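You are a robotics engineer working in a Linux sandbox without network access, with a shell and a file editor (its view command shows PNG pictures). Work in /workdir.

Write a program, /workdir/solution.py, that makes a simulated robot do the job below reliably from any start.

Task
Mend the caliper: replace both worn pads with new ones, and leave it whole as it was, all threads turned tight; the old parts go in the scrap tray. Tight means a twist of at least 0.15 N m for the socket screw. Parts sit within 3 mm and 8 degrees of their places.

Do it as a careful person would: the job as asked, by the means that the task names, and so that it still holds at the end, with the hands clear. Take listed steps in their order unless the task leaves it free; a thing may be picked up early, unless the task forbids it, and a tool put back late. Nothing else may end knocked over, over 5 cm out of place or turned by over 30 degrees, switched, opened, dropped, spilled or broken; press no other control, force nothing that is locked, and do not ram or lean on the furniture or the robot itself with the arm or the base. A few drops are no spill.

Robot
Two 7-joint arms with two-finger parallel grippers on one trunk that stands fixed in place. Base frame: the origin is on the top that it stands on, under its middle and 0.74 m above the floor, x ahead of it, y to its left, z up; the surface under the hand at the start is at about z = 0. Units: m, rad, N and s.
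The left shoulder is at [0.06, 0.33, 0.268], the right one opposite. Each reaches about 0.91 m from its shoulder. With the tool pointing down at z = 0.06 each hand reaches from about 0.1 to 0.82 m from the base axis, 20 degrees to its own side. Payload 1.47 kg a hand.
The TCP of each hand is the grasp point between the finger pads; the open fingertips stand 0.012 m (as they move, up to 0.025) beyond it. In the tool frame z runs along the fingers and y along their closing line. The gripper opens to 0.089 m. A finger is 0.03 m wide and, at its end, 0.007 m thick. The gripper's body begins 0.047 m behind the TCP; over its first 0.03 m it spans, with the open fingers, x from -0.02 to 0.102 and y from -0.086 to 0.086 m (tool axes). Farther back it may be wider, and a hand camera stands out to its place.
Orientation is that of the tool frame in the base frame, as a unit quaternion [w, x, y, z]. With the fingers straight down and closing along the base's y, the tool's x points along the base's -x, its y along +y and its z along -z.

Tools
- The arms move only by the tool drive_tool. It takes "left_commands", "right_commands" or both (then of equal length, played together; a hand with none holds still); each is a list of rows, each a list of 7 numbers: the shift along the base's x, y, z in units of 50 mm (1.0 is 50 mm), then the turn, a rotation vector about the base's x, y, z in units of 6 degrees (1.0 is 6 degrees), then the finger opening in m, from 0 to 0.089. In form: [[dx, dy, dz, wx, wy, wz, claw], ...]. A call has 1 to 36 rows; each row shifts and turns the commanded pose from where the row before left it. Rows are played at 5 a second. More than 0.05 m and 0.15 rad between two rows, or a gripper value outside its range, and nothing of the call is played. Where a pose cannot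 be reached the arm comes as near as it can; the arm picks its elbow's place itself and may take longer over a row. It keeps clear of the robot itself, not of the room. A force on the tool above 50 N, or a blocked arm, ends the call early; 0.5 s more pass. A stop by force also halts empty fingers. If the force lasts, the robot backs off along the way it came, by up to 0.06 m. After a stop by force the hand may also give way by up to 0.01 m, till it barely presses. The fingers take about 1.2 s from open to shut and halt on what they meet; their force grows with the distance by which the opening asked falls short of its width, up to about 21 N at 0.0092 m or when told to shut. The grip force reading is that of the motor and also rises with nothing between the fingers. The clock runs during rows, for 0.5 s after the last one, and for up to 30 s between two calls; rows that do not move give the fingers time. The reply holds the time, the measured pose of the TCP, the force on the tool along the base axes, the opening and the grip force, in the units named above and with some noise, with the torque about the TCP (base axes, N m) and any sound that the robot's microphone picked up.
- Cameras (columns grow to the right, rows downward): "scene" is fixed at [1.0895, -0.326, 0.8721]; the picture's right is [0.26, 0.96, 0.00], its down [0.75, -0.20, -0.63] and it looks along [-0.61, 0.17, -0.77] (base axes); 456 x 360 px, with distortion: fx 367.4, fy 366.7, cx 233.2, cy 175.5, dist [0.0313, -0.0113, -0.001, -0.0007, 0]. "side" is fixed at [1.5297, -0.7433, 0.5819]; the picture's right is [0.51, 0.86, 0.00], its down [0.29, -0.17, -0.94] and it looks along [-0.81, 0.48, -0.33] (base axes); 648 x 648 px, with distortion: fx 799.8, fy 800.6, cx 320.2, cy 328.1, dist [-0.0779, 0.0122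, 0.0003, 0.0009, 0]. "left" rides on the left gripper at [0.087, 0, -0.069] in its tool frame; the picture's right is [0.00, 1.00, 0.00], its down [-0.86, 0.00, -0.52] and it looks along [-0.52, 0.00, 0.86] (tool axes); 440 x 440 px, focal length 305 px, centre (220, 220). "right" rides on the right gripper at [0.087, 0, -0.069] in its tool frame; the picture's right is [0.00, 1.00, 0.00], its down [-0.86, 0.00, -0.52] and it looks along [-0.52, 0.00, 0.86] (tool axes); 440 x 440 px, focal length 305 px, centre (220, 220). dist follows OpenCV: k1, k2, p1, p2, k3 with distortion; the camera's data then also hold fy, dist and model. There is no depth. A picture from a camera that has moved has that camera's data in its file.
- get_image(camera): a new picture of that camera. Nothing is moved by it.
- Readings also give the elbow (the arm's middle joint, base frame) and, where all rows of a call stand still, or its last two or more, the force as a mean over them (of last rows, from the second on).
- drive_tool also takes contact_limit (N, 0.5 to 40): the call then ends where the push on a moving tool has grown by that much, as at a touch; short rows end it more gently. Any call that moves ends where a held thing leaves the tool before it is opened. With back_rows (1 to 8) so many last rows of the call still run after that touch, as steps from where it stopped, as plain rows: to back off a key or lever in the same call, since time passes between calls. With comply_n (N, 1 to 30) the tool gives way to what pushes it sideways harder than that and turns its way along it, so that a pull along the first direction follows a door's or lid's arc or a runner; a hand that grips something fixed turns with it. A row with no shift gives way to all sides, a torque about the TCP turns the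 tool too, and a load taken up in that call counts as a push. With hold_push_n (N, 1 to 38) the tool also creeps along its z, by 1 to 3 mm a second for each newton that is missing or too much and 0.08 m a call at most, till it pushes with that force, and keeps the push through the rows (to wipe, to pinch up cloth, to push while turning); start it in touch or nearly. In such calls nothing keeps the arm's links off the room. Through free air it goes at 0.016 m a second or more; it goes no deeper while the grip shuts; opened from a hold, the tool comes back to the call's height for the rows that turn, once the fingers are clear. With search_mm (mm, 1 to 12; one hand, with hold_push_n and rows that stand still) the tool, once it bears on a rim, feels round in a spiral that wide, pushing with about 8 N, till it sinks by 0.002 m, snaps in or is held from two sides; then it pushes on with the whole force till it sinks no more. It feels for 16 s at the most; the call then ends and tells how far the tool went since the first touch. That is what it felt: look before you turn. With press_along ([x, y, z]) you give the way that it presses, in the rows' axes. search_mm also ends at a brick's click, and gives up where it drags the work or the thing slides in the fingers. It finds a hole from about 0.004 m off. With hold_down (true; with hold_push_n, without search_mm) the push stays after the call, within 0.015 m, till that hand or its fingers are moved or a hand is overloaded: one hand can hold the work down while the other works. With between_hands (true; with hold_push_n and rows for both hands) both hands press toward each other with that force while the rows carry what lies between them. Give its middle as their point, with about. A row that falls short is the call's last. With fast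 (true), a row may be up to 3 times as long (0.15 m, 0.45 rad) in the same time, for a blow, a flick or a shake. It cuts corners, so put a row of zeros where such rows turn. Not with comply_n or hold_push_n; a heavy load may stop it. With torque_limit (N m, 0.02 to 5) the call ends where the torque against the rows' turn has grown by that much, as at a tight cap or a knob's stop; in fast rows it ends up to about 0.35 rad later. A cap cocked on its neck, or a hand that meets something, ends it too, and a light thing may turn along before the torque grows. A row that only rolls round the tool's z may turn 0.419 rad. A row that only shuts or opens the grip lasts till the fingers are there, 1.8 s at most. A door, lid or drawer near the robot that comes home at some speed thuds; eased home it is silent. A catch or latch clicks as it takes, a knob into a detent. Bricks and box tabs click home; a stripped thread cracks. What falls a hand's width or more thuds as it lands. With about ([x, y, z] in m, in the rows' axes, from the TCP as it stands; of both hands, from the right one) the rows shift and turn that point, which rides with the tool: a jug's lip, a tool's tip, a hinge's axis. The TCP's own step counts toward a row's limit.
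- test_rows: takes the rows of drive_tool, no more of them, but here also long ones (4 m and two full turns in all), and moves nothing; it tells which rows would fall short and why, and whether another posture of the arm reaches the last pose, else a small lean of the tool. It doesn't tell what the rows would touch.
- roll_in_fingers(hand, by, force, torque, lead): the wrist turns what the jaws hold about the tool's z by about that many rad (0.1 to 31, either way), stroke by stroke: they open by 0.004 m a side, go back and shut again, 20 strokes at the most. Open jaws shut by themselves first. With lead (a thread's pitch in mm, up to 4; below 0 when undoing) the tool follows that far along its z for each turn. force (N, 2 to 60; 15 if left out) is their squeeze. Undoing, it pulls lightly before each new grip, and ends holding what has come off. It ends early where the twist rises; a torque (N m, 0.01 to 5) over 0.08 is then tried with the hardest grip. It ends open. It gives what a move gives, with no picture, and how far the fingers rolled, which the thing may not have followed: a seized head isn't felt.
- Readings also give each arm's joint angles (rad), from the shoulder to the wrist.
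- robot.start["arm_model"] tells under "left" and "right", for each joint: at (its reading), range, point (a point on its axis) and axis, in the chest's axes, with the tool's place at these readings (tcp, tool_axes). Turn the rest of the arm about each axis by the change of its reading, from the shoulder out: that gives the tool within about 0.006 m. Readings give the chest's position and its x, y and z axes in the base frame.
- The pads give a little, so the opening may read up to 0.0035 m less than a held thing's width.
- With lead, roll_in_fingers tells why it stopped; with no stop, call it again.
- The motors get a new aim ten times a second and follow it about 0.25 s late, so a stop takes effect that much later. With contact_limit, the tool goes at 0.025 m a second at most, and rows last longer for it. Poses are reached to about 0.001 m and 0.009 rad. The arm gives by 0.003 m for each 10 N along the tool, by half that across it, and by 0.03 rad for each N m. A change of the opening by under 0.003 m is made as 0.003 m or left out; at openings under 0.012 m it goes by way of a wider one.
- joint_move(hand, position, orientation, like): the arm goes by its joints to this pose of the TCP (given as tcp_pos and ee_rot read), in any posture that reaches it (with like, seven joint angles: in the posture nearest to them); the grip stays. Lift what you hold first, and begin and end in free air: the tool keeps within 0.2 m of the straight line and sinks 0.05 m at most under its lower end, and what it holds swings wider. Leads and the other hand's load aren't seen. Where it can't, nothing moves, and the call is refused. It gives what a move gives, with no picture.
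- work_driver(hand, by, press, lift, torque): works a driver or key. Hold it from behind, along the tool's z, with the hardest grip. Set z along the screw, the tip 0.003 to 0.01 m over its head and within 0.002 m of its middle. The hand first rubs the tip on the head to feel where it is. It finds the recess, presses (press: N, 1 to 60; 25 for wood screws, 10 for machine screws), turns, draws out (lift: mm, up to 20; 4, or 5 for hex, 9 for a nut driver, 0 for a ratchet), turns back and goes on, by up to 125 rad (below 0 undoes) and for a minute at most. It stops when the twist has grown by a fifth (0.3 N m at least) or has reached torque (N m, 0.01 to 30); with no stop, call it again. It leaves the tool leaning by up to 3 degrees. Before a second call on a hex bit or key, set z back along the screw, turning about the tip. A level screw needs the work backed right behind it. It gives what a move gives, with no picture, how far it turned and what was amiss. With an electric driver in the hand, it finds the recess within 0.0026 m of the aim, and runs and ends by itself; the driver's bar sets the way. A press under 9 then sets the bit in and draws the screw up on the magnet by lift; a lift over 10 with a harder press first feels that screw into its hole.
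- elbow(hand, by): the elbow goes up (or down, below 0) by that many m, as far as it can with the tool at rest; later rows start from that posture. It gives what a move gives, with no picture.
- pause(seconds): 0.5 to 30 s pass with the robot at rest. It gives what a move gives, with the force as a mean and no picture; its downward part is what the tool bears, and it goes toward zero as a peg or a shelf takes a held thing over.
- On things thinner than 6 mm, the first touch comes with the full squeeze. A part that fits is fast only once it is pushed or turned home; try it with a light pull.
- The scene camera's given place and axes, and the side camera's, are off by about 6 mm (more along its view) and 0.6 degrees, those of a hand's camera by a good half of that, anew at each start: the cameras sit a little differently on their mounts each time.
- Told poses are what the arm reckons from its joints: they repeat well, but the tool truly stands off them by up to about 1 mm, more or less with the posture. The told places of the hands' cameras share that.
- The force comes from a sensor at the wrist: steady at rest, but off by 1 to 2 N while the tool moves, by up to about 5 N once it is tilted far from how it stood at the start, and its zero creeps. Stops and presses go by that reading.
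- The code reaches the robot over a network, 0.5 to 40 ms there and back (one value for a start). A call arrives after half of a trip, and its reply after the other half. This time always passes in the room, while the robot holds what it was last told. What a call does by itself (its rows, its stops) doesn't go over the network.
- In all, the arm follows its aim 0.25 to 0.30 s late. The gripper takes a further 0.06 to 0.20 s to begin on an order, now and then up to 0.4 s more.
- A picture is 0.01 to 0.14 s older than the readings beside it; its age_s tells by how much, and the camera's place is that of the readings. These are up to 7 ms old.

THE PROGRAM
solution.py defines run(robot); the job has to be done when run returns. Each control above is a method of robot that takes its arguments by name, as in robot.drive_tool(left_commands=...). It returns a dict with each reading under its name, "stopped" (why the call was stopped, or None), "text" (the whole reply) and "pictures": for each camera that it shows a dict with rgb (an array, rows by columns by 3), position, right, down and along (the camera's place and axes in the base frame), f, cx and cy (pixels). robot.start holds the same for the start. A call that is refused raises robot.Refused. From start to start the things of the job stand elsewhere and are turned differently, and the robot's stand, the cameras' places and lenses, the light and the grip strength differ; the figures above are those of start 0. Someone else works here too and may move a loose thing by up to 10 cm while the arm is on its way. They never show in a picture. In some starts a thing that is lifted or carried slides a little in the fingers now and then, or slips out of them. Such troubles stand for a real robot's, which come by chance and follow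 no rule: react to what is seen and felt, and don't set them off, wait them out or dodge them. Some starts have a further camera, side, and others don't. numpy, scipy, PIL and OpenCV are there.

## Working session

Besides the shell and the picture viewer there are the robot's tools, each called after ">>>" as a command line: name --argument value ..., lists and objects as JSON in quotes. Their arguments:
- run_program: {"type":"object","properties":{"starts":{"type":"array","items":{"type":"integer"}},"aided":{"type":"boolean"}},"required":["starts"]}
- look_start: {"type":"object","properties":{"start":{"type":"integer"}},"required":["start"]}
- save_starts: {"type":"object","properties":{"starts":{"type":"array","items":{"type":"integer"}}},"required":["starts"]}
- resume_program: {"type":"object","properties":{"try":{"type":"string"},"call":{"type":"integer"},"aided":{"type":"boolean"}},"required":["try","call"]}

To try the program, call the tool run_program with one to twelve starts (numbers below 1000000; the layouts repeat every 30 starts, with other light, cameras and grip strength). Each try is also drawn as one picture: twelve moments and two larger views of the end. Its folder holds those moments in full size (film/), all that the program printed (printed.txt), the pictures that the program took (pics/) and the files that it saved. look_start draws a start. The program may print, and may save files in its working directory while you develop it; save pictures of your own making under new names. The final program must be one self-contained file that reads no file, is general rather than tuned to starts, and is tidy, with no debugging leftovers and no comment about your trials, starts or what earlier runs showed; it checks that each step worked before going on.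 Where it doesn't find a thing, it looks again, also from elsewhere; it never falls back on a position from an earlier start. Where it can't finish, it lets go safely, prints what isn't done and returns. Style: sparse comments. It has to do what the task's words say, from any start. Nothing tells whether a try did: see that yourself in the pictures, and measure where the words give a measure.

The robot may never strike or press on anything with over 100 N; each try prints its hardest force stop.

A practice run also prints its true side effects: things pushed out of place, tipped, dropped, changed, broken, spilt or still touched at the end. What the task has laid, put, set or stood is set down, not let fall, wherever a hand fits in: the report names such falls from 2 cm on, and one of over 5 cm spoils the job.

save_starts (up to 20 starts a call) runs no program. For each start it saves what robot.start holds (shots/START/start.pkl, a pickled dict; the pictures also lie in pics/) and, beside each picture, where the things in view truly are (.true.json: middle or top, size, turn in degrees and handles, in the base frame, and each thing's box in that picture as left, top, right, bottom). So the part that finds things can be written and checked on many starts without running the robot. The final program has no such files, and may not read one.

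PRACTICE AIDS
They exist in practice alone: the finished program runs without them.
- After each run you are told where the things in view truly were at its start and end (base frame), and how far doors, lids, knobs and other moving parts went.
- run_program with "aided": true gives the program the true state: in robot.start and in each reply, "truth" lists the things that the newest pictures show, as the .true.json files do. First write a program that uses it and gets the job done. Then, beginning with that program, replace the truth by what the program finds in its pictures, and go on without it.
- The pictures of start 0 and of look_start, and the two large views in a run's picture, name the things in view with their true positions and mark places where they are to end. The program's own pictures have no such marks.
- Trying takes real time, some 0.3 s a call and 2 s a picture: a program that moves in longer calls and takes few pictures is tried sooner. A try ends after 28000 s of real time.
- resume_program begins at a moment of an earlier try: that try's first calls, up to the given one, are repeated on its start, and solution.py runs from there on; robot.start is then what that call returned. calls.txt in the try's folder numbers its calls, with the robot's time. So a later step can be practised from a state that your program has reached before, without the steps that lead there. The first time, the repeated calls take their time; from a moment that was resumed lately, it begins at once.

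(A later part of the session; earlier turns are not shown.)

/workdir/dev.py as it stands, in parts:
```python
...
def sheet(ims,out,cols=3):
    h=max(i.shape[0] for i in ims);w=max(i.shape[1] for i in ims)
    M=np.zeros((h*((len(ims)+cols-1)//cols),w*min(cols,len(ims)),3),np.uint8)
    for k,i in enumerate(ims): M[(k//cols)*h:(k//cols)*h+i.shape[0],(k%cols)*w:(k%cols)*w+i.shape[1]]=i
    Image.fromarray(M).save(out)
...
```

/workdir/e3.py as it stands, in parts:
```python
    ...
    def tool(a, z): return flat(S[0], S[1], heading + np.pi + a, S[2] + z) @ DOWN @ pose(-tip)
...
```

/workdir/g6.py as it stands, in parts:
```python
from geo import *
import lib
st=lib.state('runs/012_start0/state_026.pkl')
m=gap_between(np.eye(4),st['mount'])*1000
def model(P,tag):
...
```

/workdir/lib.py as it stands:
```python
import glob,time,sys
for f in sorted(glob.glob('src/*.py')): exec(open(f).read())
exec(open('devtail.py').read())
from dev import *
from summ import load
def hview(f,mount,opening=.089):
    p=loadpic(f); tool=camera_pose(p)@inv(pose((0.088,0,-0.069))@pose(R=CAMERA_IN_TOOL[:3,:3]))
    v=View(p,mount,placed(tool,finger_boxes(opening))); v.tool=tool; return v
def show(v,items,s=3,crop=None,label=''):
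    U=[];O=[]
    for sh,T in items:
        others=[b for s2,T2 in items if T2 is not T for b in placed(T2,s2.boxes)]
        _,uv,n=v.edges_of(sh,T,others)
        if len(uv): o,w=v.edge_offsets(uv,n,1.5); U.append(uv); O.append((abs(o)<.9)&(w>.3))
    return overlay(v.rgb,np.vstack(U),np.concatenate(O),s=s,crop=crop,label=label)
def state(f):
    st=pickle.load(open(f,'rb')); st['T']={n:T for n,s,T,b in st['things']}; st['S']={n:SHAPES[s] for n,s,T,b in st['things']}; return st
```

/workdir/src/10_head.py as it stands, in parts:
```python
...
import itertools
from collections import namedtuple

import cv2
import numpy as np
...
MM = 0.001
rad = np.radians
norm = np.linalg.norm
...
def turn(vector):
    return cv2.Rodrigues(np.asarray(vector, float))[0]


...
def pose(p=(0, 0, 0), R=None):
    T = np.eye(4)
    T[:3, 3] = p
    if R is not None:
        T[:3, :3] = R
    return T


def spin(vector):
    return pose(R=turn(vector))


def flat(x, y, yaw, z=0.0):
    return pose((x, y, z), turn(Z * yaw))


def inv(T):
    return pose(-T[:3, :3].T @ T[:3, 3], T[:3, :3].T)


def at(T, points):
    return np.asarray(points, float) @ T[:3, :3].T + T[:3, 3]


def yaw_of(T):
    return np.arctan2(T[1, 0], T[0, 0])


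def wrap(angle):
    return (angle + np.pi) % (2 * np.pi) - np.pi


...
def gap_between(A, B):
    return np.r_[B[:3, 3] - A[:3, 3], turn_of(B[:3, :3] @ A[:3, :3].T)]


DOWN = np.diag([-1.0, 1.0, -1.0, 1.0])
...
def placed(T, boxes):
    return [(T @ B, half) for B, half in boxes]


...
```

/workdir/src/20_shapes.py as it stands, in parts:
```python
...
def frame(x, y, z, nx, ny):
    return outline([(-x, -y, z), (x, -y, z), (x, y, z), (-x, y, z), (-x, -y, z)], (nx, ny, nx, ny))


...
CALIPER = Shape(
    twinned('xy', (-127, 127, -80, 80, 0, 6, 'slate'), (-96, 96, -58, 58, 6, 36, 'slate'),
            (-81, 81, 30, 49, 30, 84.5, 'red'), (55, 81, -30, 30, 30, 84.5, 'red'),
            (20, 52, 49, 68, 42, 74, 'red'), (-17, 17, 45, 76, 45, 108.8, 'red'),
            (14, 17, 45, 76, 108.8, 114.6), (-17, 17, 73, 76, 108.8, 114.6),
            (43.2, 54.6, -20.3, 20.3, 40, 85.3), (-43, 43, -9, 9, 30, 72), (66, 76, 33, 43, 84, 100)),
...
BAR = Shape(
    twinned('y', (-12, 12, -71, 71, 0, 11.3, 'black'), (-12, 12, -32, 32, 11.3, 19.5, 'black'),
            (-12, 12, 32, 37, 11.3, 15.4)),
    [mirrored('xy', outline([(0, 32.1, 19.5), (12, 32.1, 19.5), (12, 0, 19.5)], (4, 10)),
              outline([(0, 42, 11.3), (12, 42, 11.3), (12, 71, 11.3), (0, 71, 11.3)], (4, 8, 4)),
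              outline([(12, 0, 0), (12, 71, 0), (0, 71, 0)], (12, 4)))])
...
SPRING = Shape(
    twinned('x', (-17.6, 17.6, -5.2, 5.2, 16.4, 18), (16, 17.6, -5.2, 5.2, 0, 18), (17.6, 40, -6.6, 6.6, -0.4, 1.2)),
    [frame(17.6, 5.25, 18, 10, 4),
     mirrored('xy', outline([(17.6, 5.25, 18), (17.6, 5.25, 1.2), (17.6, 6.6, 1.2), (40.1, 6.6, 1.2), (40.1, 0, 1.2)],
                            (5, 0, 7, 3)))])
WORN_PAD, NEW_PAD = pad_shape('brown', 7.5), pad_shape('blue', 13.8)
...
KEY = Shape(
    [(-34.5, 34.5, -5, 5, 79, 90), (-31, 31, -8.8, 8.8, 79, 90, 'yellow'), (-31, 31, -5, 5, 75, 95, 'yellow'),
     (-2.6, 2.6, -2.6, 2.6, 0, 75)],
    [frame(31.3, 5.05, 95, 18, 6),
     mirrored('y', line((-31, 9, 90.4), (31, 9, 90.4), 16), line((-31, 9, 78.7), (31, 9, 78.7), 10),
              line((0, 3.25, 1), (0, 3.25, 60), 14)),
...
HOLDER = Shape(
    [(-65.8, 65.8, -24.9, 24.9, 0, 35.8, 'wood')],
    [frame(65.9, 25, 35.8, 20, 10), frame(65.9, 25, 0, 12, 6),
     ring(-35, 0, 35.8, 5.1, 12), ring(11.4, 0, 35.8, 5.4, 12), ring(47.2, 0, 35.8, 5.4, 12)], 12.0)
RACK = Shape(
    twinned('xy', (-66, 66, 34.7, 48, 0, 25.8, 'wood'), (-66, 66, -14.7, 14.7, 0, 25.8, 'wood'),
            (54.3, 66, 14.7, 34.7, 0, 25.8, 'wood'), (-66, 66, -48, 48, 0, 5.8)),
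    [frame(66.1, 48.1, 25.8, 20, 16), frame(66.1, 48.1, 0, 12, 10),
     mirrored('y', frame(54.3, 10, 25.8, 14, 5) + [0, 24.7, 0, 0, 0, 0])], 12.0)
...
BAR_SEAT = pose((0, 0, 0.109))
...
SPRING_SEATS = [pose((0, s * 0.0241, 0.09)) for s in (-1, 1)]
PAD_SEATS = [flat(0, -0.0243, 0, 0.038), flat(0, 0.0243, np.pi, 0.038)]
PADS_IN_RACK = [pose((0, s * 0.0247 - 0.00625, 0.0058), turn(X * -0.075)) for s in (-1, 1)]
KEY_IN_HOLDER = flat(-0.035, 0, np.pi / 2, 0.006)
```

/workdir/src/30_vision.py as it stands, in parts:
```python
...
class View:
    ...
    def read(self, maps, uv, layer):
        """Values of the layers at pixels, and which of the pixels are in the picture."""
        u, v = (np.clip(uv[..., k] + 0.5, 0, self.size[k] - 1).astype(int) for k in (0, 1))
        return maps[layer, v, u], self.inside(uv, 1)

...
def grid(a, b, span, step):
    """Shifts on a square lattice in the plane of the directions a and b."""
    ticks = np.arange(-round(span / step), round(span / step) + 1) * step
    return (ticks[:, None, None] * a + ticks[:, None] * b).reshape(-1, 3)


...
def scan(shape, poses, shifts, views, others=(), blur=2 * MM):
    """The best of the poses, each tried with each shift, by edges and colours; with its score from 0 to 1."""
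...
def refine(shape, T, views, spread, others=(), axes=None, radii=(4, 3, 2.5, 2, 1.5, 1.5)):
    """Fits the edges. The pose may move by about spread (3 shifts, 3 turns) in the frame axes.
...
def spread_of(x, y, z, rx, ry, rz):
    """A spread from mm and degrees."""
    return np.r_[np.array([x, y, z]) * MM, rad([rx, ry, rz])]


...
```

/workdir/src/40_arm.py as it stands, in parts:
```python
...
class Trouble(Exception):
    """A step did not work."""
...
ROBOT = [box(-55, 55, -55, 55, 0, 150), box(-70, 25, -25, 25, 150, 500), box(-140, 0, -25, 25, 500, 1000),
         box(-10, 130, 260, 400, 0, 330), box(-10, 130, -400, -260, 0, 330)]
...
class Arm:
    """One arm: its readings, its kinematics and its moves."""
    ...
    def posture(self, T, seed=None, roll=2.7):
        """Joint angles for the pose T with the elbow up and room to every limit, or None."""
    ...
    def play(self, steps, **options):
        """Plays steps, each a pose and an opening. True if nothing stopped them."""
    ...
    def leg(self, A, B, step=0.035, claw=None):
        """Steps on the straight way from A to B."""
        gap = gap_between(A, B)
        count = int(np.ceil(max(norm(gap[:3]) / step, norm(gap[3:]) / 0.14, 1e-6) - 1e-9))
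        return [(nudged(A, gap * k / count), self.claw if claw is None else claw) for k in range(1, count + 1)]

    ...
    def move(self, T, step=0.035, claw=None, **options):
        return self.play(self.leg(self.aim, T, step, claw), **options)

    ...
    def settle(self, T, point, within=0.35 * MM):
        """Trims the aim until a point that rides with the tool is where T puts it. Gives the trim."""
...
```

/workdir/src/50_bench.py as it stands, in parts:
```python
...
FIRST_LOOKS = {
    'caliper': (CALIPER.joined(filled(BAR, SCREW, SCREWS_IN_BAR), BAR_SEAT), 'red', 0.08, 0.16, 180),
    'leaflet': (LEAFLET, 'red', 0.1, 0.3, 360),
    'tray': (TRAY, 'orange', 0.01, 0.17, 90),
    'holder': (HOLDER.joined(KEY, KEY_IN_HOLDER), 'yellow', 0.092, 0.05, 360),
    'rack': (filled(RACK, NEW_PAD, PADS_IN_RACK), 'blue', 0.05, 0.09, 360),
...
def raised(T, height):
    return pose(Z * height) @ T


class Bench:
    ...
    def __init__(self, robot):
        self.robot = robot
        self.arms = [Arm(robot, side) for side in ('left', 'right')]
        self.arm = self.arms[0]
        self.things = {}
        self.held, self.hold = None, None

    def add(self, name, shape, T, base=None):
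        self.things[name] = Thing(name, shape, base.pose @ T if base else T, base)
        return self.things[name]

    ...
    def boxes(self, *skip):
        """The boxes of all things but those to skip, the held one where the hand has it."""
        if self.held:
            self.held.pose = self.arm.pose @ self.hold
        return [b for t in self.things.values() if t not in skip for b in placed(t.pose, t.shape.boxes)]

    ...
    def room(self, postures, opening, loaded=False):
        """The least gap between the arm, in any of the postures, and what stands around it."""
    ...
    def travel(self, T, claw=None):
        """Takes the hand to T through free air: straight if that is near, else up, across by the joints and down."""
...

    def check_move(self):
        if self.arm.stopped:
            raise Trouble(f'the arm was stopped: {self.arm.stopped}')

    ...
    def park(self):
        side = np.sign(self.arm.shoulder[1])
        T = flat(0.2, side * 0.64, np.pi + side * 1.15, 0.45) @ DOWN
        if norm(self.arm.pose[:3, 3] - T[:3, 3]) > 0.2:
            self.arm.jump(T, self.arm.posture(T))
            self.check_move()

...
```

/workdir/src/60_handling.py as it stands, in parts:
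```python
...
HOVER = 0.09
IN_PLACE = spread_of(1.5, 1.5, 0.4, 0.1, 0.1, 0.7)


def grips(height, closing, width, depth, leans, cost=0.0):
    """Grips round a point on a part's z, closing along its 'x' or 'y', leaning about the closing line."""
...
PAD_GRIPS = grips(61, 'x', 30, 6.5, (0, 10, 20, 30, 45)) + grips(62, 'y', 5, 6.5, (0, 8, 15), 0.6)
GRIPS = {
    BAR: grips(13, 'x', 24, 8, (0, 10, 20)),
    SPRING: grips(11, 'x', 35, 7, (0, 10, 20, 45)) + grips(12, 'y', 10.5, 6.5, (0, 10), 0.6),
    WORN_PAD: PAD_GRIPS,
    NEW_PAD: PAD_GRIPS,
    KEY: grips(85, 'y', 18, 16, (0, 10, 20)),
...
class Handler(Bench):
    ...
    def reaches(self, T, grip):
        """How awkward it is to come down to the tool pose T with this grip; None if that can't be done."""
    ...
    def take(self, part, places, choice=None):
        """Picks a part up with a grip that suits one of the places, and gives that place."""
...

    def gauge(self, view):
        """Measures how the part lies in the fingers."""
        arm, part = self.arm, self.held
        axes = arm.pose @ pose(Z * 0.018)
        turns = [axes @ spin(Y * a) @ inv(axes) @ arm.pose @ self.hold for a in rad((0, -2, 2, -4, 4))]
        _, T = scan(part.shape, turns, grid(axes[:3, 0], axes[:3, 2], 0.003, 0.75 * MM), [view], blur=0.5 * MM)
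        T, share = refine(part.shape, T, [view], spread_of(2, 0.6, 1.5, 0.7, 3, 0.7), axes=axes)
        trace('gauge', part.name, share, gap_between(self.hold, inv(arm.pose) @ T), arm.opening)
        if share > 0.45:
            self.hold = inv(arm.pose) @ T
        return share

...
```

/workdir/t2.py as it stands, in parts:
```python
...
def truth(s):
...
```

```bash
cd /workdir; python3 - <<'E'
import re
s=open('src/60_handling.py').read()
i=s.index('    def gauge(self, view):')
s=s[:i]+'''    def gauge(self, view, felt=False):
        """Measures how the part lies in the fingers; felt means that the height of its origin is known by touch."""
        arm, part = self.arm, self.held
        T = arm.pose @ self.hold
        across = arm.pose[:3, 1]
        along = np.cross(across, Z) / norm(np.cross(across, Z))
        axes = pose(at(arm.pose, Z * 0.018), np.c_[along, across, np.cross(along, across)])
        sag = 0.15 if felt else 1.5
        fitted, share = refine(part.shape, T, [view], spread_of(0.4, 0.3, sag, 0.4, 1.5, 0.4), axes=axes)
        if share < 0.7:
            turns = [axes @ spin(Y * a) @ inv(axes) @ T for a in rad(np.arange(-12, 13, 2))]
            shifts = np.array([along * a + Z * b for a in np.arange(-6, 6.1, 0.75) * MM
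                               for b in ([0] if felt else np.arange(-9, 3.1, 0.75) * MM)])
            _, slid = scan(part.shape, turns, shifts, [view], blur=0.5 * MM)
            slid, better = refine(part.shape, slid, [view], spread_of(1.5, 0.5, sag, 0.7, 2, 0.7), axes=axes)
            trace('gauge wide', share, better, gap_between(T, slid))
            if better > share + 0.08:
                fitted, share = slid, better
        trace('gauge', part.name, share, gap_between(self.hold, inv(arm.pose) @ fitted), arm.opening)
        if share > 0.4:
            self.hold = inv(arm.pose) @ fitted

    def lower(self, target, entry):
        """Brings the held part down to target by feel, from entry above it. Gives how far short it stopped."""
        arm = self.arm
        T = target @ inv(self.hold)
        arm.move(raised(T, entry))
        self.check_move()
        T = pose(arm.settle(raised(T, entry), self.hold[:3, 3], 0.45 * MM)) @ T
        marks = [(entry - 0.012, 0.0015), (0.006, 0.004), (-0.004, 0.001)] if entry > 0.025 else [(-0.004, 0.001)]
        steps, last = [], arm.aim
        for height, step in marks:
            steps += arm.leg(last, raised(T, height), step)
            last = raised(T, height)
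        arm.play(steps, contact_limit=5)
        short = (arm.pose @ self.hold)[2, 3] - target[2, 3]
        trace('lowered', self.held.name, short, arm.stopped, arm.force, gap_between(target, arm.pose @ self.hold))
        return short

    def release(self, base):
        arm, part = self.arm, self.held
        part.pose, part.base, self.held = arm.pose @ self.hold, base, None
        arm.grip(self.grasp.claw)
        arm.play(arm.leg(arm.aim, raised(arm.aim, 0.02), 0.01) + arm.leg(raised(arm.aim, 0.02), raised(arm.aim, HOVER)))
        self.check_move()

    def put(self, base, place, entry, slack=1.8 * MM):
        """Sets the held part down at a place in base's frame, or on the bench if there is no base."""
        arm, part = self.arm, self.held
        for offset in FUMBLES:
            for _ in range(3):
                target = base.pose @ place if base else place
                self.travel(raised(target @ inv(self.hold), entry + 0.012))
                view = arm.view()
                self.gauge(view)
                if base is None or not self.locate(base, view):
                    break
            target = (base.pose @ place if base else place) @ pose(offset)
            if self.lower(target, entry) < slack:
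                return self.release(base)
            arm.move(raised(target @ inv(self.hold), entry + 0.012), 0.01)
        raise Trouble(f'the {part.name} does not go into its place')
'''
s=s.replace("IN_PLACE = spread_of(1.5, 1.5, 0.4, 0.1, 0.1, 0.7)\n","""IN_PLACE = spread_of(1.5, 1.5, 0.4, 0.1, 0.1, 0.7)
FUMBLES = np.array([(0, 0, 0), (0, 0, 0), (1, 0, 0), (-1, 0, 0), (0, 1, 0), (0, -1, 0),
                    (1, 1, 0), (-1, -1, 0), (1, -1, 0), (-1, 1, 0)]) * 1.2 * MM
""")
open('src/60_handling.py','w').write(s)
E
cat > src/70_screws.py <<'E'

# ---------------------------------------------------------------- screws

PITCH, THREAD, SOCKET = 1.25 * MM, 7.3 * MM, 4.3 * MM
HEAD_TOP, BAR_TOP = 0.128, 0.1285
TIGHT = 0.35


class Fitter(Handler):
    """Turns the screws with the key, stroke by stroke, and follows them by the depth of its tip."""

    def head(self, end):
        """The top of a screw's head when it is home."""
        return at(self.things['caliper'].pose, (0, end * 0.058, HEAD_TOP))

    def sweep(self, head, hold):
        """The widest range of the key's yaw that the arm can follow over a head."""
        step, good = rad(6), []
        for yaw in np.arange(60) * step:
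            postures = [self.arm.posture(flat(*head[:2], yaw, head[2] + h) @ inv(hold), roll=2.68) for h in (0, 0.03)]
            good.append(all(p is not None for p in postures) and self.room(postures[:1], 0.018) > 0.008)
        runs = [(len(list(itertools.takewhile(bool, (good[k:] + good[:k])[:52]))), k) for k in range(60)]
        count, first = max(runs)
        return first * step, (first + max(count - 1, 0)) * step

    def take_key(self):
        key, heads = self.things['key'], [self.head(end) for end in (-1, 1)]
        choice = []
        for grip in GRIPS[KEY]:
            if not choice or grip.cost == choice[0].cost or min(g.cost for g in choice) > 0.5:
                span = min(np.ptp(self.sweep(head, inv(grip.tool))) for head in heads)
                choice += [grip._replace(cost=grip.cost + max(4 - span, 0))] * int(span > 1.3)
        self.take(key, lambda: [(0, key.pose)], choice)

    def key_at(self, point, yaw):
        return flat(*point[:2], yaw, point[2]) @ inv(self.hold)

    def tip(self):
        return at(self.arm.pose, self.hold[:3, 3])

    def arc(self, point, start, end, step=0.41):
        """Steps that turn the key on its tip; they may be long only if the hand just rolls."""
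        if abs(self.hold[2, 2]) < 0.995 or norm(inv(self.hold)[:2, 3]) > 0.002:
            step = min(step, 0.14)
        count = max(int(np.ceil(abs(end - start) / step)), 1)
        return [(self.key_at(point, yaw), 0) for yaw in np.linspace(start, end, count + 1)[1:]]

    def press(self, steps, **options):
        """Plays steps while the key is pushed down. True if nothing stopped them."""
        arm = self.arm
        done = arm.play(steps, hold_push_n=5, press_along=[0, 0, -1], **options)
        arm.aim = raised(arm.aim, arm.pose[2, 3] - arm.aim[2, 3] - done * 1.5 * MM)
        return done

    def aim_key(self, end, yaw):
        """Feels the key's length on the bar, then sights the key and the caliper from over the screw."""
        arm, caliper = self.arm, self.things['caliper']
        spot = at(caliper.pose, (0, end * 0.02, BAR_TOP))
        self.travel(self.key_at(spot + Z * 0.022, yaw))
        view = arm.view()
        self.gauge(view)
        self.locate(caliper, view)
        arm.move(self.key_at(spot + Z * 0.006, yaw))
        self.press([(arm.aim, 0)] * 7)
        trace('felt', self.tip()[2] - spot[2], arm.force)
        self.hold = inv(arm.pose) @ raised(arm.pose @ self.hold, spot[2] - self.tip()[2])
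        above = self.key_at(self.head(end) + Z * 0.024, yaw)
        lifted = raised(arm.aim, above[2, 3] - arm.aim[2, 3])
        arm.play(arm.leg(arm.aim, lifted) + arm.leg(lifted, above) + [(above, 0)])
        self.check_move()
        view = arm.view()
        self.gauge(view, felt=True)
        self.locate(caliper, view)

    def stroke(self, head, rise, start, end, **options):
        """Sets the key into a head that stands at rise and turns it. Gives the rise that its tip then tells."""
        arm = self.arm
        over = head + Z * (rise + 0.003)
        lifted = raised(arm.aim, max(over[2] - at(arm.aim, self.hold[:3, 3])[2], 0))
        back = self.arc(at(lifted, self.hold[:3, 3]), start + wrap(yaw_of(arm.aim @ self.hold) - (start + end) / 2)
                        + (end - start) / 2, start)
        arm.play([(lifted, 0)] * 2 + back + arm.leg(back[-1][0], self.key_at(over, start)))
        self.check_move()
        step = options.pop('step', 0.41)
        self.press([(arm.aim, 0)] * 3 + self.arc(over, start, end, step), **options)
        self.check_hold()
        trace('stroke', (self.tip() - head) * 1000 + [0, 0, 4.3], arm.force, arm.moment, arm.joints[[2, 6]], arm.stopped)
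        return self.tip()[2] - head[2] + SOCKET

    def tighten(self, head, end):
        """Goes on turning a seated screw in small steps. True once the twist is well over what is asked."""
        arm = self.arm
        yaw = end + wrap(yaw_of(arm.aim @ self.hold) - end - 2.5) + 2.5
        twist = 0
        while twist < TIGHT and yaw > end - 0.1:
            point = np.r_[head[:2], at(arm.aim, self.hold[:3, 3])[2]]
            steps = self.arc(point, yaw, yaw - 0.1, 0.05)
            self.press(steps + steps[-1:] * 2)
            twist, yaw = arm.moment[2], yaw - 0.1
            trace('tighten', twist, self.tip()[2] - head[2] + SOCKET)
        for _ in range(6):
            if arm.moment[2] > 0.08:
                arm.play(self.arc(at(arm.aim, self.hold[:3, 3]), yaw, yaw + 0.05) * 3)
                yaw += 0.05
                trace('eased', arm.moment)
        return twist >= TIGHT

    def work_screw(self, end, undo):
        """Turns a screw out till it is free of its thread, or in till it is tight."""
        rise = 0 if undo else THREAD
        first, last = self.sweep(self.head(end), self.hold)[::1 if undo else -1]
        gain = (last - first) / (2 * np.pi) * PITCH
        for offset in FUMBLES:
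            self.aim_key(end, first)
            head, idle, fresh = self.head(end) + offset, 0, True
            while idle < 3 * PITCH:
                slow = {'step': 0.14 if rise < 1.8 * MM else 0.41, 'torque_limit': 0.15}
                told = self.stroke(head, rise, first, last, **({} if undo else slow))
                if not min(gain, 0) - (1 + fresh) * MM < told - rise < max(gain, 0) + (1 + fresh) * MM:
                    break
                idle, rise = (0, told) if (told - rise) / gain > 0.3 * MM / abs(gain) else (idle + abs(gain), rise)
                fresh = False
                if self.arm.stopped and told > 1.2 * MM:
                    break
                if (undo and rise > THREAD - 1.5 * MM and idle > 0.7 * PITCH
                        or not undo and self.arm.stopped and self.tighten(head, last)):
                    self.arm.move(raised(self.arm.aim, 0.03), 0.008)
                    return self.check_move()
            self.arm.move(raised(self.arm.aim, 0.025), 0.008)
        raise Trouble('a screw could not be turned ' + ('out' if undo else 'tight'))
E
cat > src/80_job.py <<'E'

# ---------------------------------------------------------------- the job

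CORNERS = np.array(list(itertools.product((-1, 1), repeat=3)))


class Job(Fitter):
    def prepare(self):
        self.survey()
        self.calibrate()
        caliper, rack, holder = (self.things[name] for name in ('caliper', 'rack', 'holder'))
        rack.shape, holder.shape = RACK, HOLDER
        self.add('key', KEY, KEY_IN_HOLDER, holder)
        self.add('bar', BAR, BAR_SEAT, caliper)
        for k in (0, 1):
            self.add(f'new pad {k + 1}', NEW_PAD, PADS_IN_RACK[k], rack)
            self.add(f'worn pad {k + 1}', WORN_PAD, PAD_SEATS[k], caliper)
            self.add(f'spring {k + 1}', SPRING, SPRING_SEATS[k], caliper)

    def free_places(self, part):
        """Places on the bench in the midst of the other things and clear of them, each with a cost."""
        centre, cell = self.things['caliper'].pose[:3, 3] * [1, 1, 0], 0.005

        def cells(points):
            return np.clip((points - centre)[..., :2] / cell + 150, 0, 299).astype(np.int32)

        prints = [cells(at(B, CORNERS * half)) for B, half in self.boxes(part)]
        free = cv2.fillConvexPoly(np.zeros((300, 300), np.uint8), cv2.convexHull(np.vstack(prints)), 1)
        free = cv2.dilate(free, np.ones((7, 7)))
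        for corners in prints + [cells(at(B, CORNERS * half)) for B, half in ROBOT]:
            cv2.fillConvexPoly(free, cv2.convexHull(corners), 0)
        gaps = cv2.distanceTransform(free, cv2.DIST_L2, 5) * cell
        spots, places = centre + grid(X, Y, 0.4, 0.02), []
        for angle in rad(np.arange(-180, 180, 30)):
            T = flat(0, 0, yaw_of(part.pose) + angle, 0.0004)
            under = cells(spots[:, None] + at(T, part.shape.edges[::4, :3]))
            gap = gaps[under[..., 1], under[..., 0]].min(1)
            costs = norm(spots - centre, axis=1) + 12 * np.maximum(0.05 - gap, 0) + 0.05 * abs(angle)
            places += [(costs[k], pose(spots[k]) @ T) for k in np.argsort(costs)[:25] if gap[k] > 0.015]
        return places

    def tray_places(self, pad):
        """Ways to rest a pad on its lower edge in the tray, tilted so far that it lies down gently."""
        tray = self.things['tray']
        others = [t.pose[:3, 3] + t.pose[:3, 2] * 0.034 for t in self.things.values() if t.base is tray]
        places = []
        for quarter, face, tilt, back in itertools.product(range(4), (0, 1), (78, 68, 56, 40), (-0.068, -0.034, 0)):
            foot = tray.pose @ flat(0, 0, quarter * np.pi / 2, 0.004) @ pose((0, back, 0))
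            middle = at(foot, Y * 0.034)
            stacked = any(norm((middle - other)[:2]) < 0.062 for other in others)
            T = foot @ pose(Z * (0.003 + 0.003 * (1 - face) + 0.01 * stacked)) @ spin(X * -rad(tilt))
            cost = (78 - tilt) / 25 + 0.5 * stacked + 0.4 * (back == -0.034)
            places.append((cost, T @ flat(0, 0, face * np.pi)))
        return places

    def set_aside(self, name):
        part = self.things[name]
        self.put(None, self.take(part, lambda: self.free_places(part)), 0.02, 0.008)

    def scrap(self, name):
        pad, tray = self.things[name], self.things['tray']
        place = self.take(pad, lambda: self.tray_places(pad), [g for g in PAD_GRIPS if g.width > 0.02])
        self.put(tray, inv(tray.pose) @ place, 0.045, 0.03)
        foot = pad.pose[:3, 3] * [1, 1, 0] + Z * 0.009
        pad.pose = pose(foot, turn(np.cross(pad.pose[:3, 2], -Z) * np.arcsin(pad.pose[2, 2])) @ pad.pose[:3, :3])

    def fit(self, name, seats, entry):
        """Puts a part into one of the seats, which are given in the caliper's frame."""
        part, caliper = self.things[name], self.things['caliper']
        place = self.take(part, lambda: [(0, caliper.pose @ seat) for seat in seats])
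        seat = min(seats, key=lambda seat: norm(gap_between(caliper.pose @ seat, place)))
        self.put(caliper, seat, entry)
        self.inspect(part, self.arm.view())
        trace('fitted', name, gap_between(seat, inv(caliper.pose) @ part.pose))

    def fit_pad(self, k):
        taken = [t.pose[:3, 3] for t in self.things.values() if t.shape is NEW_PAD and t.base.name == 'caliper']
        caliper = self.things['caliper']
        seats = [seat @ pose(Y * -0.4 * MM) for seat in PAD_SEATS
                 if all(norm(at(caliper.pose, seat[:3, 3]) - other) > 0.02 for other in taken)]
        self.fit(f'new pad {k + 1}', seats, 0.054)

    def fit_spring(self, k):
        caliper = self.things['caliper']
        pad = min((inv(caliper.pose) @ t.pose for t in self.things.values() if t.shape is NEW_PAD),
                  key=lambda T: norm(T[:3, 3] - SPRING_SEATS[k][:3, 3]))
        x, y, _ = at(pad, Z * 0.06)
        seat = SPRING_SEATS[k].copy()
        seat[:2, 3] = x, (y + seat[1, 3]) / 2
        self.fit(f'spring {k + 1}', [seat, seat @ spin(Z * np.pi)], 0.022)

    def return_key(self):
        self.put(self.things['holder'], KEY_IN_HOLDER, 0.037, 0.005)

    def steps(self):
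        both = (0, 1)
        return ([('take the key', self.take_key)]
                + [(f'undo screw {k + 1}', partial(self.work_screw, 2 * k - 1, True)) for k in both]
                + [('put the key down', self.return_key), ('take off the bar', partial(self.set_aside, 'bar'))]
                + [(f'take off spring {k + 1}', partial(self.set_aside, f'spring {k + 1}')) for k in both]
                + [(f'scrap worn pad {k + 1}', partial(self.scrap, f'worn pad {k + 1}')) for k in both]
                + [(f'fit new pad {k + 1}', partial(self.fit_pad, k)) for k in both]
                + [(f'fit spring {k + 1}', partial(self.fit_spring, k)) for k in both]
                + [('fit the bar', partial(self.fit, 'bar', [BAR_SEAT, BAR_SEAT @ spin(Z * np.pi)], 0.017)),
                   ('take the key again', self.take_key)]
                + [(f'tighten screw {k + 1}', partial(self.work_screw, 2 * k - 1, False)) for k in both]
                + [('put the key back', self.return_key)])
E
python3 - <<'E'
s=open('/workdir/src/10_head.py').read()
s=s.replace("from collections import namedtuple\n","from collections import namedtuple\nfrom functools import partial\n")
open('/workdir/src/10_head.py','w').write(s)
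s=open('/workdir/src/50_bench.py').read()
s=s.replace('''    def check_move(self):
        if self.arm.stopped:
''','''    def check_hold(self):
        if self.held and self.arm.opening < self.grasp.width - 0.0045:
            raise Trouble(f'the {self.held.name} has slipped out of the fingers')

    def check_move(self):
        self.check_hold()
        if self.arm.stopped:
''').replace("self.held, self.hold = None, None","self.held, self.hold, self.grasp = None, None, None")
open('/workdir/src/50_bench.py','w').write(s)
E
cat > mock.py <<'E'
# kinematic mock: checks planning on every layout
from lib import *
import t2, sys
class Fake:
    def __init__(s,st): s.start=st
LOG=[]
def trace(*a): pass
def m_play(self,steps,**o):
    for T,claw in steps:
        q=self.posture(T,self.joints,3.05)
        if q is None: LOG.append('unreach %s'%np.round(T[:3,3],3))
        else:
            if np.abs(q-self.joints).max()>0.7: LOG.append('jointjump %s'%np.round(q-self.joints,1))
            self.joints=q
        self.aim=self.pose=T; self.claw=claw; self.opening=max(claw,JOB.want) if claw==0 else claw
    self.stopped=None; self.t=getattr(self,'t',0)+len(steps)*.2+.5
    return True
def m_jump(self,T,q): self.aim=self.pose=T; self.joints=q; self.t=getattr(self,'t',0)+3
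Arm.play,Arm.jump,Arm.view=m_play,m_jump,lambda s:None
class M(Job):
    want=0
    def inspect(s,*a): return False
    def locate(s,*a): return False
    def gauge(s,*a,**k): pass
    def plan(s,part,places,choice=None):
        g,T=Job.plan(s,part,places,choice)
        if g:
            s.want=g.width
            LOG.append('%s w%.0f lean%.0f->%.0f tilt%.0f'%(part.name.replace(' ',''),g.width*1000,np.degrees(np.arccos(-g.tool[2,2])),np.degrees(np.arccos(-(T@g.tool)[2,2])),np.degrees(np.arccos(min(T[2,2],1)))))
        return g,T
    def lower(s,target,entry):
        s.arm.move(target@inv(s.hold)); return 0
    def work_screw(s,end,undo):
        a,b=s.sweep(s.head(end),s.hold)[::1 if undo else -1]
        if undo: LOG.append('sweep %.0f'%np.degrees(b-a))
        s.travel(s.key_at(at(s.things['caliper'].pose,(0,end*.02,.15)),a))
        s.arm.move(s.key_at(s.head(end),a)); s.arm.play(s.arc(s.head(end),a,b)); s.arm.move(raised(s.arm.aim,.03))
    def survey(s):
        for k,T in s.true.items(): s.add(k,CALIPER if k=='caliper' else FIRST_LOOKS[k][0],T)
        for arm in s.arms: arm.move(raised(arm.aim,max(.42-arm.aim[2,3],0)))
        s.arm,w=sorted(s.arms,key=lambda a:-norm(a.shoulder-s.true['caliper'][:3,3])); s.park(); s.arm=w
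    def calibrate(s): s.travel(pose(s.true['caliper'][:3,3])@flat(0,0,np.pi,.24)@DOWN)
def draw(job,tag):
    im=np.full((420,420,3),255,np.uint8); c=job.things['caliper'].pose[:3,3]
    px=lambda P:np.c_[210-(P[:,1]-c[1])*350,210-(P[:,0]-c[0])*350].astype(np.int32)
    for t in job.things.values():
        for B,h in placed(t.pose,t.shape.boxes): cv2.polylines(im,[cv2.convexHull(px(at(B,CORNERS*h)))],True,(200,0,0) if t.name[:3] in('bar','spr','wor') else (0,0,0))
    for B,h in ROBOT: cv2.polylines(im,[cv2.convexHull(px(at(B,CORNERS*h)))],True,(0,0,255))
    cv2.putText(im,str(tag),(3,14),0,.5,(0,120,0)); return im
ims=[]
for s in (map(int,sys.argv[1:]) if sys.argv[1:] else range(30)):
    d,o=t2.truth(s)
    if len(o)<5: print(s,'missing',set(FIRST_LOOKS)-set(o)); continue
    JOB=job=M(Fake(d)); job.true=o; LOG.clear(); t0=time.time()
    try:
        job.prepare()
        for name,f in job.steps():
            if name=='fit new pad 1': ims.append(draw(job,s))
            f()
        res='OK'
    except Trouble as e: res='FAIL at %s: %s'%(name,e)
    print(s,res,'%.0fs cpu'%(time.time()-t0),'|'.join(LOG),flush=True)
if ims: sheet(ims,'v/mock.png',min(5,len(ims)))
E
python3 mock.py 0 1 2 4 6 14
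```

```text
[0 0s] take key 0.018 [ 0.17  0.   -0.98] [ 0.599 -0.461  0.006]
[0 0s] gripped 0.018 [ 0.  0.  0. -0.  0. -0.]
[0 0s] take bar 0.024 [ 0.  0. -1.] [ 0.446  -0.261   0.0004]
[0 0s] gripped 0.024 [0. 0. 0. 0. 0. 0.]
[0 0s] take spring 1 0.035 [ 0.  0. -1.] [ 0.386  -0.161   0.0004]
[0 0s] gripped 0.035 [ 0.  0. -0.  0.  0.  0.]
[0 0s] take spring 2 0.035 [ 0.  0. -1.] [ 0.306  -0.181   0.0004]
[0 0s] gripped 0.035 [ 0.  0. -0.  0.  0.  0.]
[0 0s] take worn pad 1 0.03 [-0.   -0.34 -0.94] [ 0.259  -0.0488  0.007 ]
[0 0s] gripped 0.03 [ 0.  0. -0. -0.  0.  0.]
[0 0s] take worn pad 2 0.03 [ 0.    0.34 -0.94] [0.285  0.0848 0.01  ]
[0 0s] gripped 0.03 [0. 0. 0. 0. 0. 0.]
[0 0s] take new pad 1 0.03 [-0.   -0.17 -0.98] [ 0.5835 -0.1235  0.038 ]
[0 0s] gripped 0.03 [ 0. -0.  0. -0.  0.  0.]
[0 0s] fitted new pad 1 [ 0. -0. -0. -0. -0. -0.]
[0 0s] take new pad 2 0.03 [ 0.  0. -1.] [ 0.5485 -0.1585  0.038 ]
[0 0s] gripped 0.03 [-0. -0.  0. -0. -0. -0.]
[0 0s] fitted new pad 2 [ 0.  0.  0.  0.  0. -0.]
[0 0s] take spring 1 0.035 [ 0.  0. -1.] [ 0.5833 -0.1237  0.09  ]
[0 0s] gripped 0.035 [0. 0. 0. 0. 0. 0.]
[0 0s] fitted spring 1 [ 0. -0.  0.  0.  0.  0.]
[0 0s] take spring 2 0.035 [ 0.  0. -1.] [ 0.5487 -0.1583  0.09  ]
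[0 0s] gripped 0.035 [0. 0. 0. 0. 0. 0.]
[0 0s] fitted spring 2 [-0. -0.  0.  0.  0.  0.]
[0 0s] take bar 0.024 [ 0.  0. -1.] [ 0.566 -0.141  0.109]
[0 0s] gripped 0.024 [ 0.  0.  0.  0.  0. -0.]
[0 0s] fitted bar [0. 0. 0. 0. 0. 0.]
[0 0s] take key 0.018 [ 0.17  0.   -0.98] [ 0.599 -0.461  0.006]
[0 0s] gripped 0.018 [ 0.  0. -0. -0. -0. -0.]
0 OK 7s cpu jointjump [-0.9  0.2  0.6 -0.1  0.4 -0.  -0.4]|key w18 lean10->10 tilt0|sweep 306|sweep 306|bar w24 lean0->0 tilt0|spring1 w35 lean0->0 tilt0|spring2 w35 lean0->0 tilt0|wornpad1 w30 lean20->48 tilt68|wornpad2 w30 lean20->48 tilt68|newpad1 w30 lean10->10 tilt0|newpad2 w30 lean0->0 tilt0|spring1 w35 lean0->0 tilt0|spring2 w35 lean0->0 tilt0|bar w24 lean0->0 tilt0|key w18 lean10->10 tilt0
1 missing {'tray'}
2 missing {'holder'}
4 missing {'tray'}
[0 0s] take key 0.018 [ 0.17  0.   -0.98] [ 0.624 -0.41   0.006]
[0 0s] gripped 0.018 [-0. -0.  0. -0.  0.  0.]
[0 0s] take bar 0.024 [ 0.  0. -1.] [ 0.326  -0.181   0.0004]
[0 0s] gripped 0.024 [0. 0. 0. 0. 0. 0.]
[0 0s] take spring 1 0.035 [ 0.  0. -1.] [ 0.466  -0.261   0.0004]
[0 0s] gripped 0.035 [ 0.  0. -0.  0.  0.  0.]
[0 0s] take spring 2 0.035 [ 0.  0. -1.] [ 0.406  -0.261   0.0004]
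[0 0s] gripped 0.035 [ 0.  0. -0.  0.  0.  0.]
[0 0s] take worn pad 1 0.03 [ 0.    0.34 -0.94] [0.2926 0.0533 0.01  ]
[0 0s] gripped 0.03 [0. 0. 0. 0. 0. 0.]
6 FAIL at scrap worn pad 1: a place is out of reach 3s cpu unreach [ 0.358 -0.294  0.362]|unreach [ 0.358 -0.294  0.391]|unreach [ 0.358 -0.294  0.42 ]|key w18 lean10->10 tilt0|sweep 306|sweep 306|bar w24 lean0->0 tilt0|spring1 w35 lean0->0 tilt0|spring2 w35 lean0->0 tilt0|wornpad1 w30 lean20->58 tilt78
[0 0s] take key 0.018 [-0.34  0.   -0.94] [ 0.582 -0.506  0.006]
[0 0s] gripped 0.018 [-0.  0. -0. -0.  0. -0.]
14 FAIL at undo screw 2: a place is out of reach 4s cpu unreach [ 0.346 -0.307  0.42 ]|key w18 lean20->20 tilt0|sweep 126|sweep 288
```

```bash
cd /workdir; python3 - <<'E'
s=open('mock.py').read()
s=s.replace("def trace(*a): pass","import lib\ndef trace(*a): pass\nlib.trace=trace")
s=s.replace("""    if len(o)<5: print(s,'missing',set(FIRST_LOOKS)-set(o)); continue
""","""    if 'caliper' not in o: print(s,'no caliper'); continue
    for k in set(FIRST_LOOKS)-set(o):
        def dist(o2): return sum(norm(o2[n][:3,3]-o[n][:3,3]) for n in o)/len(o) if all(n in o2 for n in o) and k in o2 else 9
        o2=min(ALL,key=dist); o[k]=pose(o['caliper'][:3,3]-o2['caliper'][:3,3])@o2[k]; print(' (guessed %s %.2f)'%(k,dist(o2)),end='')
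""").replace("ims=[]\n","ims=[]; ALL=[t2.truth(s)[1] for s in range(30)]\n")
s=s.replace("    except Trouble as e: res=","    except Trouble as e:\n        if len(sys.argv)==2: raise\n        res=")
open('mock.py','w').write(s)
E
cat > t8.py <<'E'
import sys; sys.argv=['x',sys.argv[1]]
try: exec(open('mock.py').read())
except Trouble as e:
    tb=sys.exc_info()[2]
    while tb.tb_next: tb=tb.tb_next
    L=tb.tb_frame.f_locals; T=L['T']; arm=job.arm
    print(T, arm.joints, arm.posture(T,arm.joints,3.1)); 
    for h in (-.057,-.03,0,.03): print(h,arm.posture(raised(T,h),roll=3.2))
print(job.arm.limits)
key=job.things['key']
for g in GRIPS[KEY]: print(np.round(g.tool[:3,2],2),job.reaches(key.pose@g.tool,g),job.arm.posture(key.pose@g.tool))
E
python3 t8.py 6;python3 t8.py 14; python3 t8.py 0
```

```text
[[ 0.3477  0.7547  0.5564  0.2411]
 [ 0.3999 -0.6561  0.64   -0.0059]
 [ 0.848  -0.     -0.5299  0.0871]
 [ 0.      0.      0.      1.    ]] [ 0.4301  0.6558 -0.      1.1461 -0.1185  1.6675 -0.3474] [ 1.3513  0.4936 -0.0002  3.0277  0.4256 -1.3542  0.1811]
-0.057 [ 1.3155  0.8298  0.0003  2.8929  0.3865 -1.5459  0.2457]
-0.03 [ 1.3286  0.6812  0.0007  2.9607  0.3996 -1.4687  0.221 ]
0 None
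0.03 None
[[-3.0543  3.0543]
 [-2.0246  2.0595]
 [-3.0543  3.0543]
 [-0.0524  3.1591]
 [-3.0543  3.0543]
 [-1.6581  3.1067]
 [-3.0543  3.0543]]
[ 0.34  0.   -0.94] 0.04033969334718585 [-0.0293  0.5959 -0.0001  1.5786 -0.3291  1.1645 -0.8982]
[ 0.17  0.   -0.98] 0.05130406845823039 [-0.0875  0.524  -0.      1.6926 -0.1839  1.0105 -1.013 ]
[ 0.  0. -1.] 0.06878546715984347 [-0.1419  0.4722  0.      1.7877  0.0015  0.8824 -1.1729]
[-0.17  0.   -0.98] 0.09508396347879927 [-0.1917  0.4377  0.0006  1.8591  0.231   0.7985 -1.379 ]
[-0.34  0.   -0.94] 0.13062911807886984 [-0.2391  0.4218  0.0003  1.9047  0.4896  0.77   -1.6163]
[-0.34  0.   -0.94] 0.11655916150282204 [-0.2384  0.4202  0.0003  1.9075  0.4878  0.7666  1.5268]
[-0.17  0.   -0.98] 0.15573929618363747 [-0.1911  0.4362  0.0006  1.8619  0.2282  0.7956  1.7649]
[ 0.  0. -1.] 0.19428715567256177 [-0.1414  0.4707  0.      1.7904 -0.0017  0.8801  1.9712]
[ 0.17 -0.   -0.98] 0.22706560057840372 [-0.0869  0.5225 -0.      1.6952 -0.187   1.0088  2.131 ]
[ 0.34 -0.   -0.94] 0.252106665882431 [-0.0287  0.5944 -0.0001  1.5813 -0.332   1.1632  2.2455]
[[-0.6288 -0.7431 -0.2289  0.6801]
 [-0.6983  0.6691 -0.2542 -0.1999]
 [ 0.342   0.     -0.9397  0.2463]
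 [ 0.      0.      0.      1.    ]] [ 0.0814  0.8206  0.      0.8357  0.3296  1.3567 -1.2254] None
-0.057 None
-0.03 None
0 None
0.03 None
[[-3.0543  3.0543]
 [-2.0246  2.0595]
 [-3.0543  3.0543]
 [-0.0524  3.1591]
 [-3.0543  3.0543]
 [-1.6581  3.1067]
 [-3.0543  3.0543]]
[ 0.34  0.   -0.94] None None
[ 0.17  0.   -0.98] None None
[ 0.  0. -1.] None None
[-0.17  0.   -0.98] None None
[-0.34  0.   -0.94] None [ 0.0814  0.8206  0.      0.8357  0.3296  1.3567 -1.2254]
[-0.34  0.   -0.94] None [0.0815 0.8257 0.     0.8262 0.3279 1.3631 1.918 ]
[-0.17  0.   -0.98] None None
[ 0.  0. -1.] None None
[ 0.17 -0.   -0.98] None None
[ 0.34 -0.   -0.94] None None
0 OK 7s cpu jointjump [-0.9  0.2  0.6 -0.1  0.4 -0.  -0.4]|key w18 lean10->10 tilt0|sweep 306|sweep 306|bar w24 lean0->0 tilt0|spring1 w35 lean0->0 tilt0|spring2 w35 lean0->0 tilt0|wornpad1 w30 lean20->48 tilt68|wornpad2 w30 lean20->48 tilt68|newpad1 w30 lean10->10 tilt0|newpad2 w30 lean0->0 tilt0|spring1 w35 lean0->0 tilt0|spring2 w35 lean0->0 tilt0|bar w24 lean0->0 tilt0|key w18 lean10->10 tilt0
[[-3.0543  3.0543]
 [-2.0246  2.0595]
 [-3.0543  3.0543]
 [-0.0524  3.1591]
 [-3.0543  3.0543]
 [-1.6581  3.1067]
 [-3.0543  3.0543]]
[ 0.34  0.   -0.94] 0.006383597509932355 [-0.1814  0.677  -0.0001  1.4193 -0.1393  1.3697 -0.3573]
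[ 0.17  0.   -0.98] 0.007756116026432682 [-0.2106  0.5362  0.0001  1.6562 -0.0827  1.1091 -0.3939]
[ 0.  0. -1.] 0.01076111102773008 [-0.2382  0.427   0.      1.8573 -0.0006  0.8573 -0.4639]
[-0.17  0.   -0.98] 0.017525805508338498 [-0.2593  0.3446  0.0006  2.0287  0.139   0.6181 -0.592 ]
[-0.34  0.   -0.94] 0.035654802984111854 [-0.2593  0.292   0.0008  2.1645  0.4151  0.4048 -0.8445]
[-0.34  0.   -0.94] 0.2630772059927467 [-0.26    0.2919  0.0008  2.165   0.418   0.4047  2.2938]
[-0.17  0.   -0.98] 0.32444310650707164 [-0.2601  0.3442  0.0007  2.0296  0.1408  0.6176  2.5473]
[ 0.  0. -1.] 0.3580841051007331 [-0.2391  0.4264 -0.      1.8584  0.0005  0.8566  2.6761]
[ 0.17 -0.   -0.98] None None
[ 0.34 -0.   -0.94] None None
```

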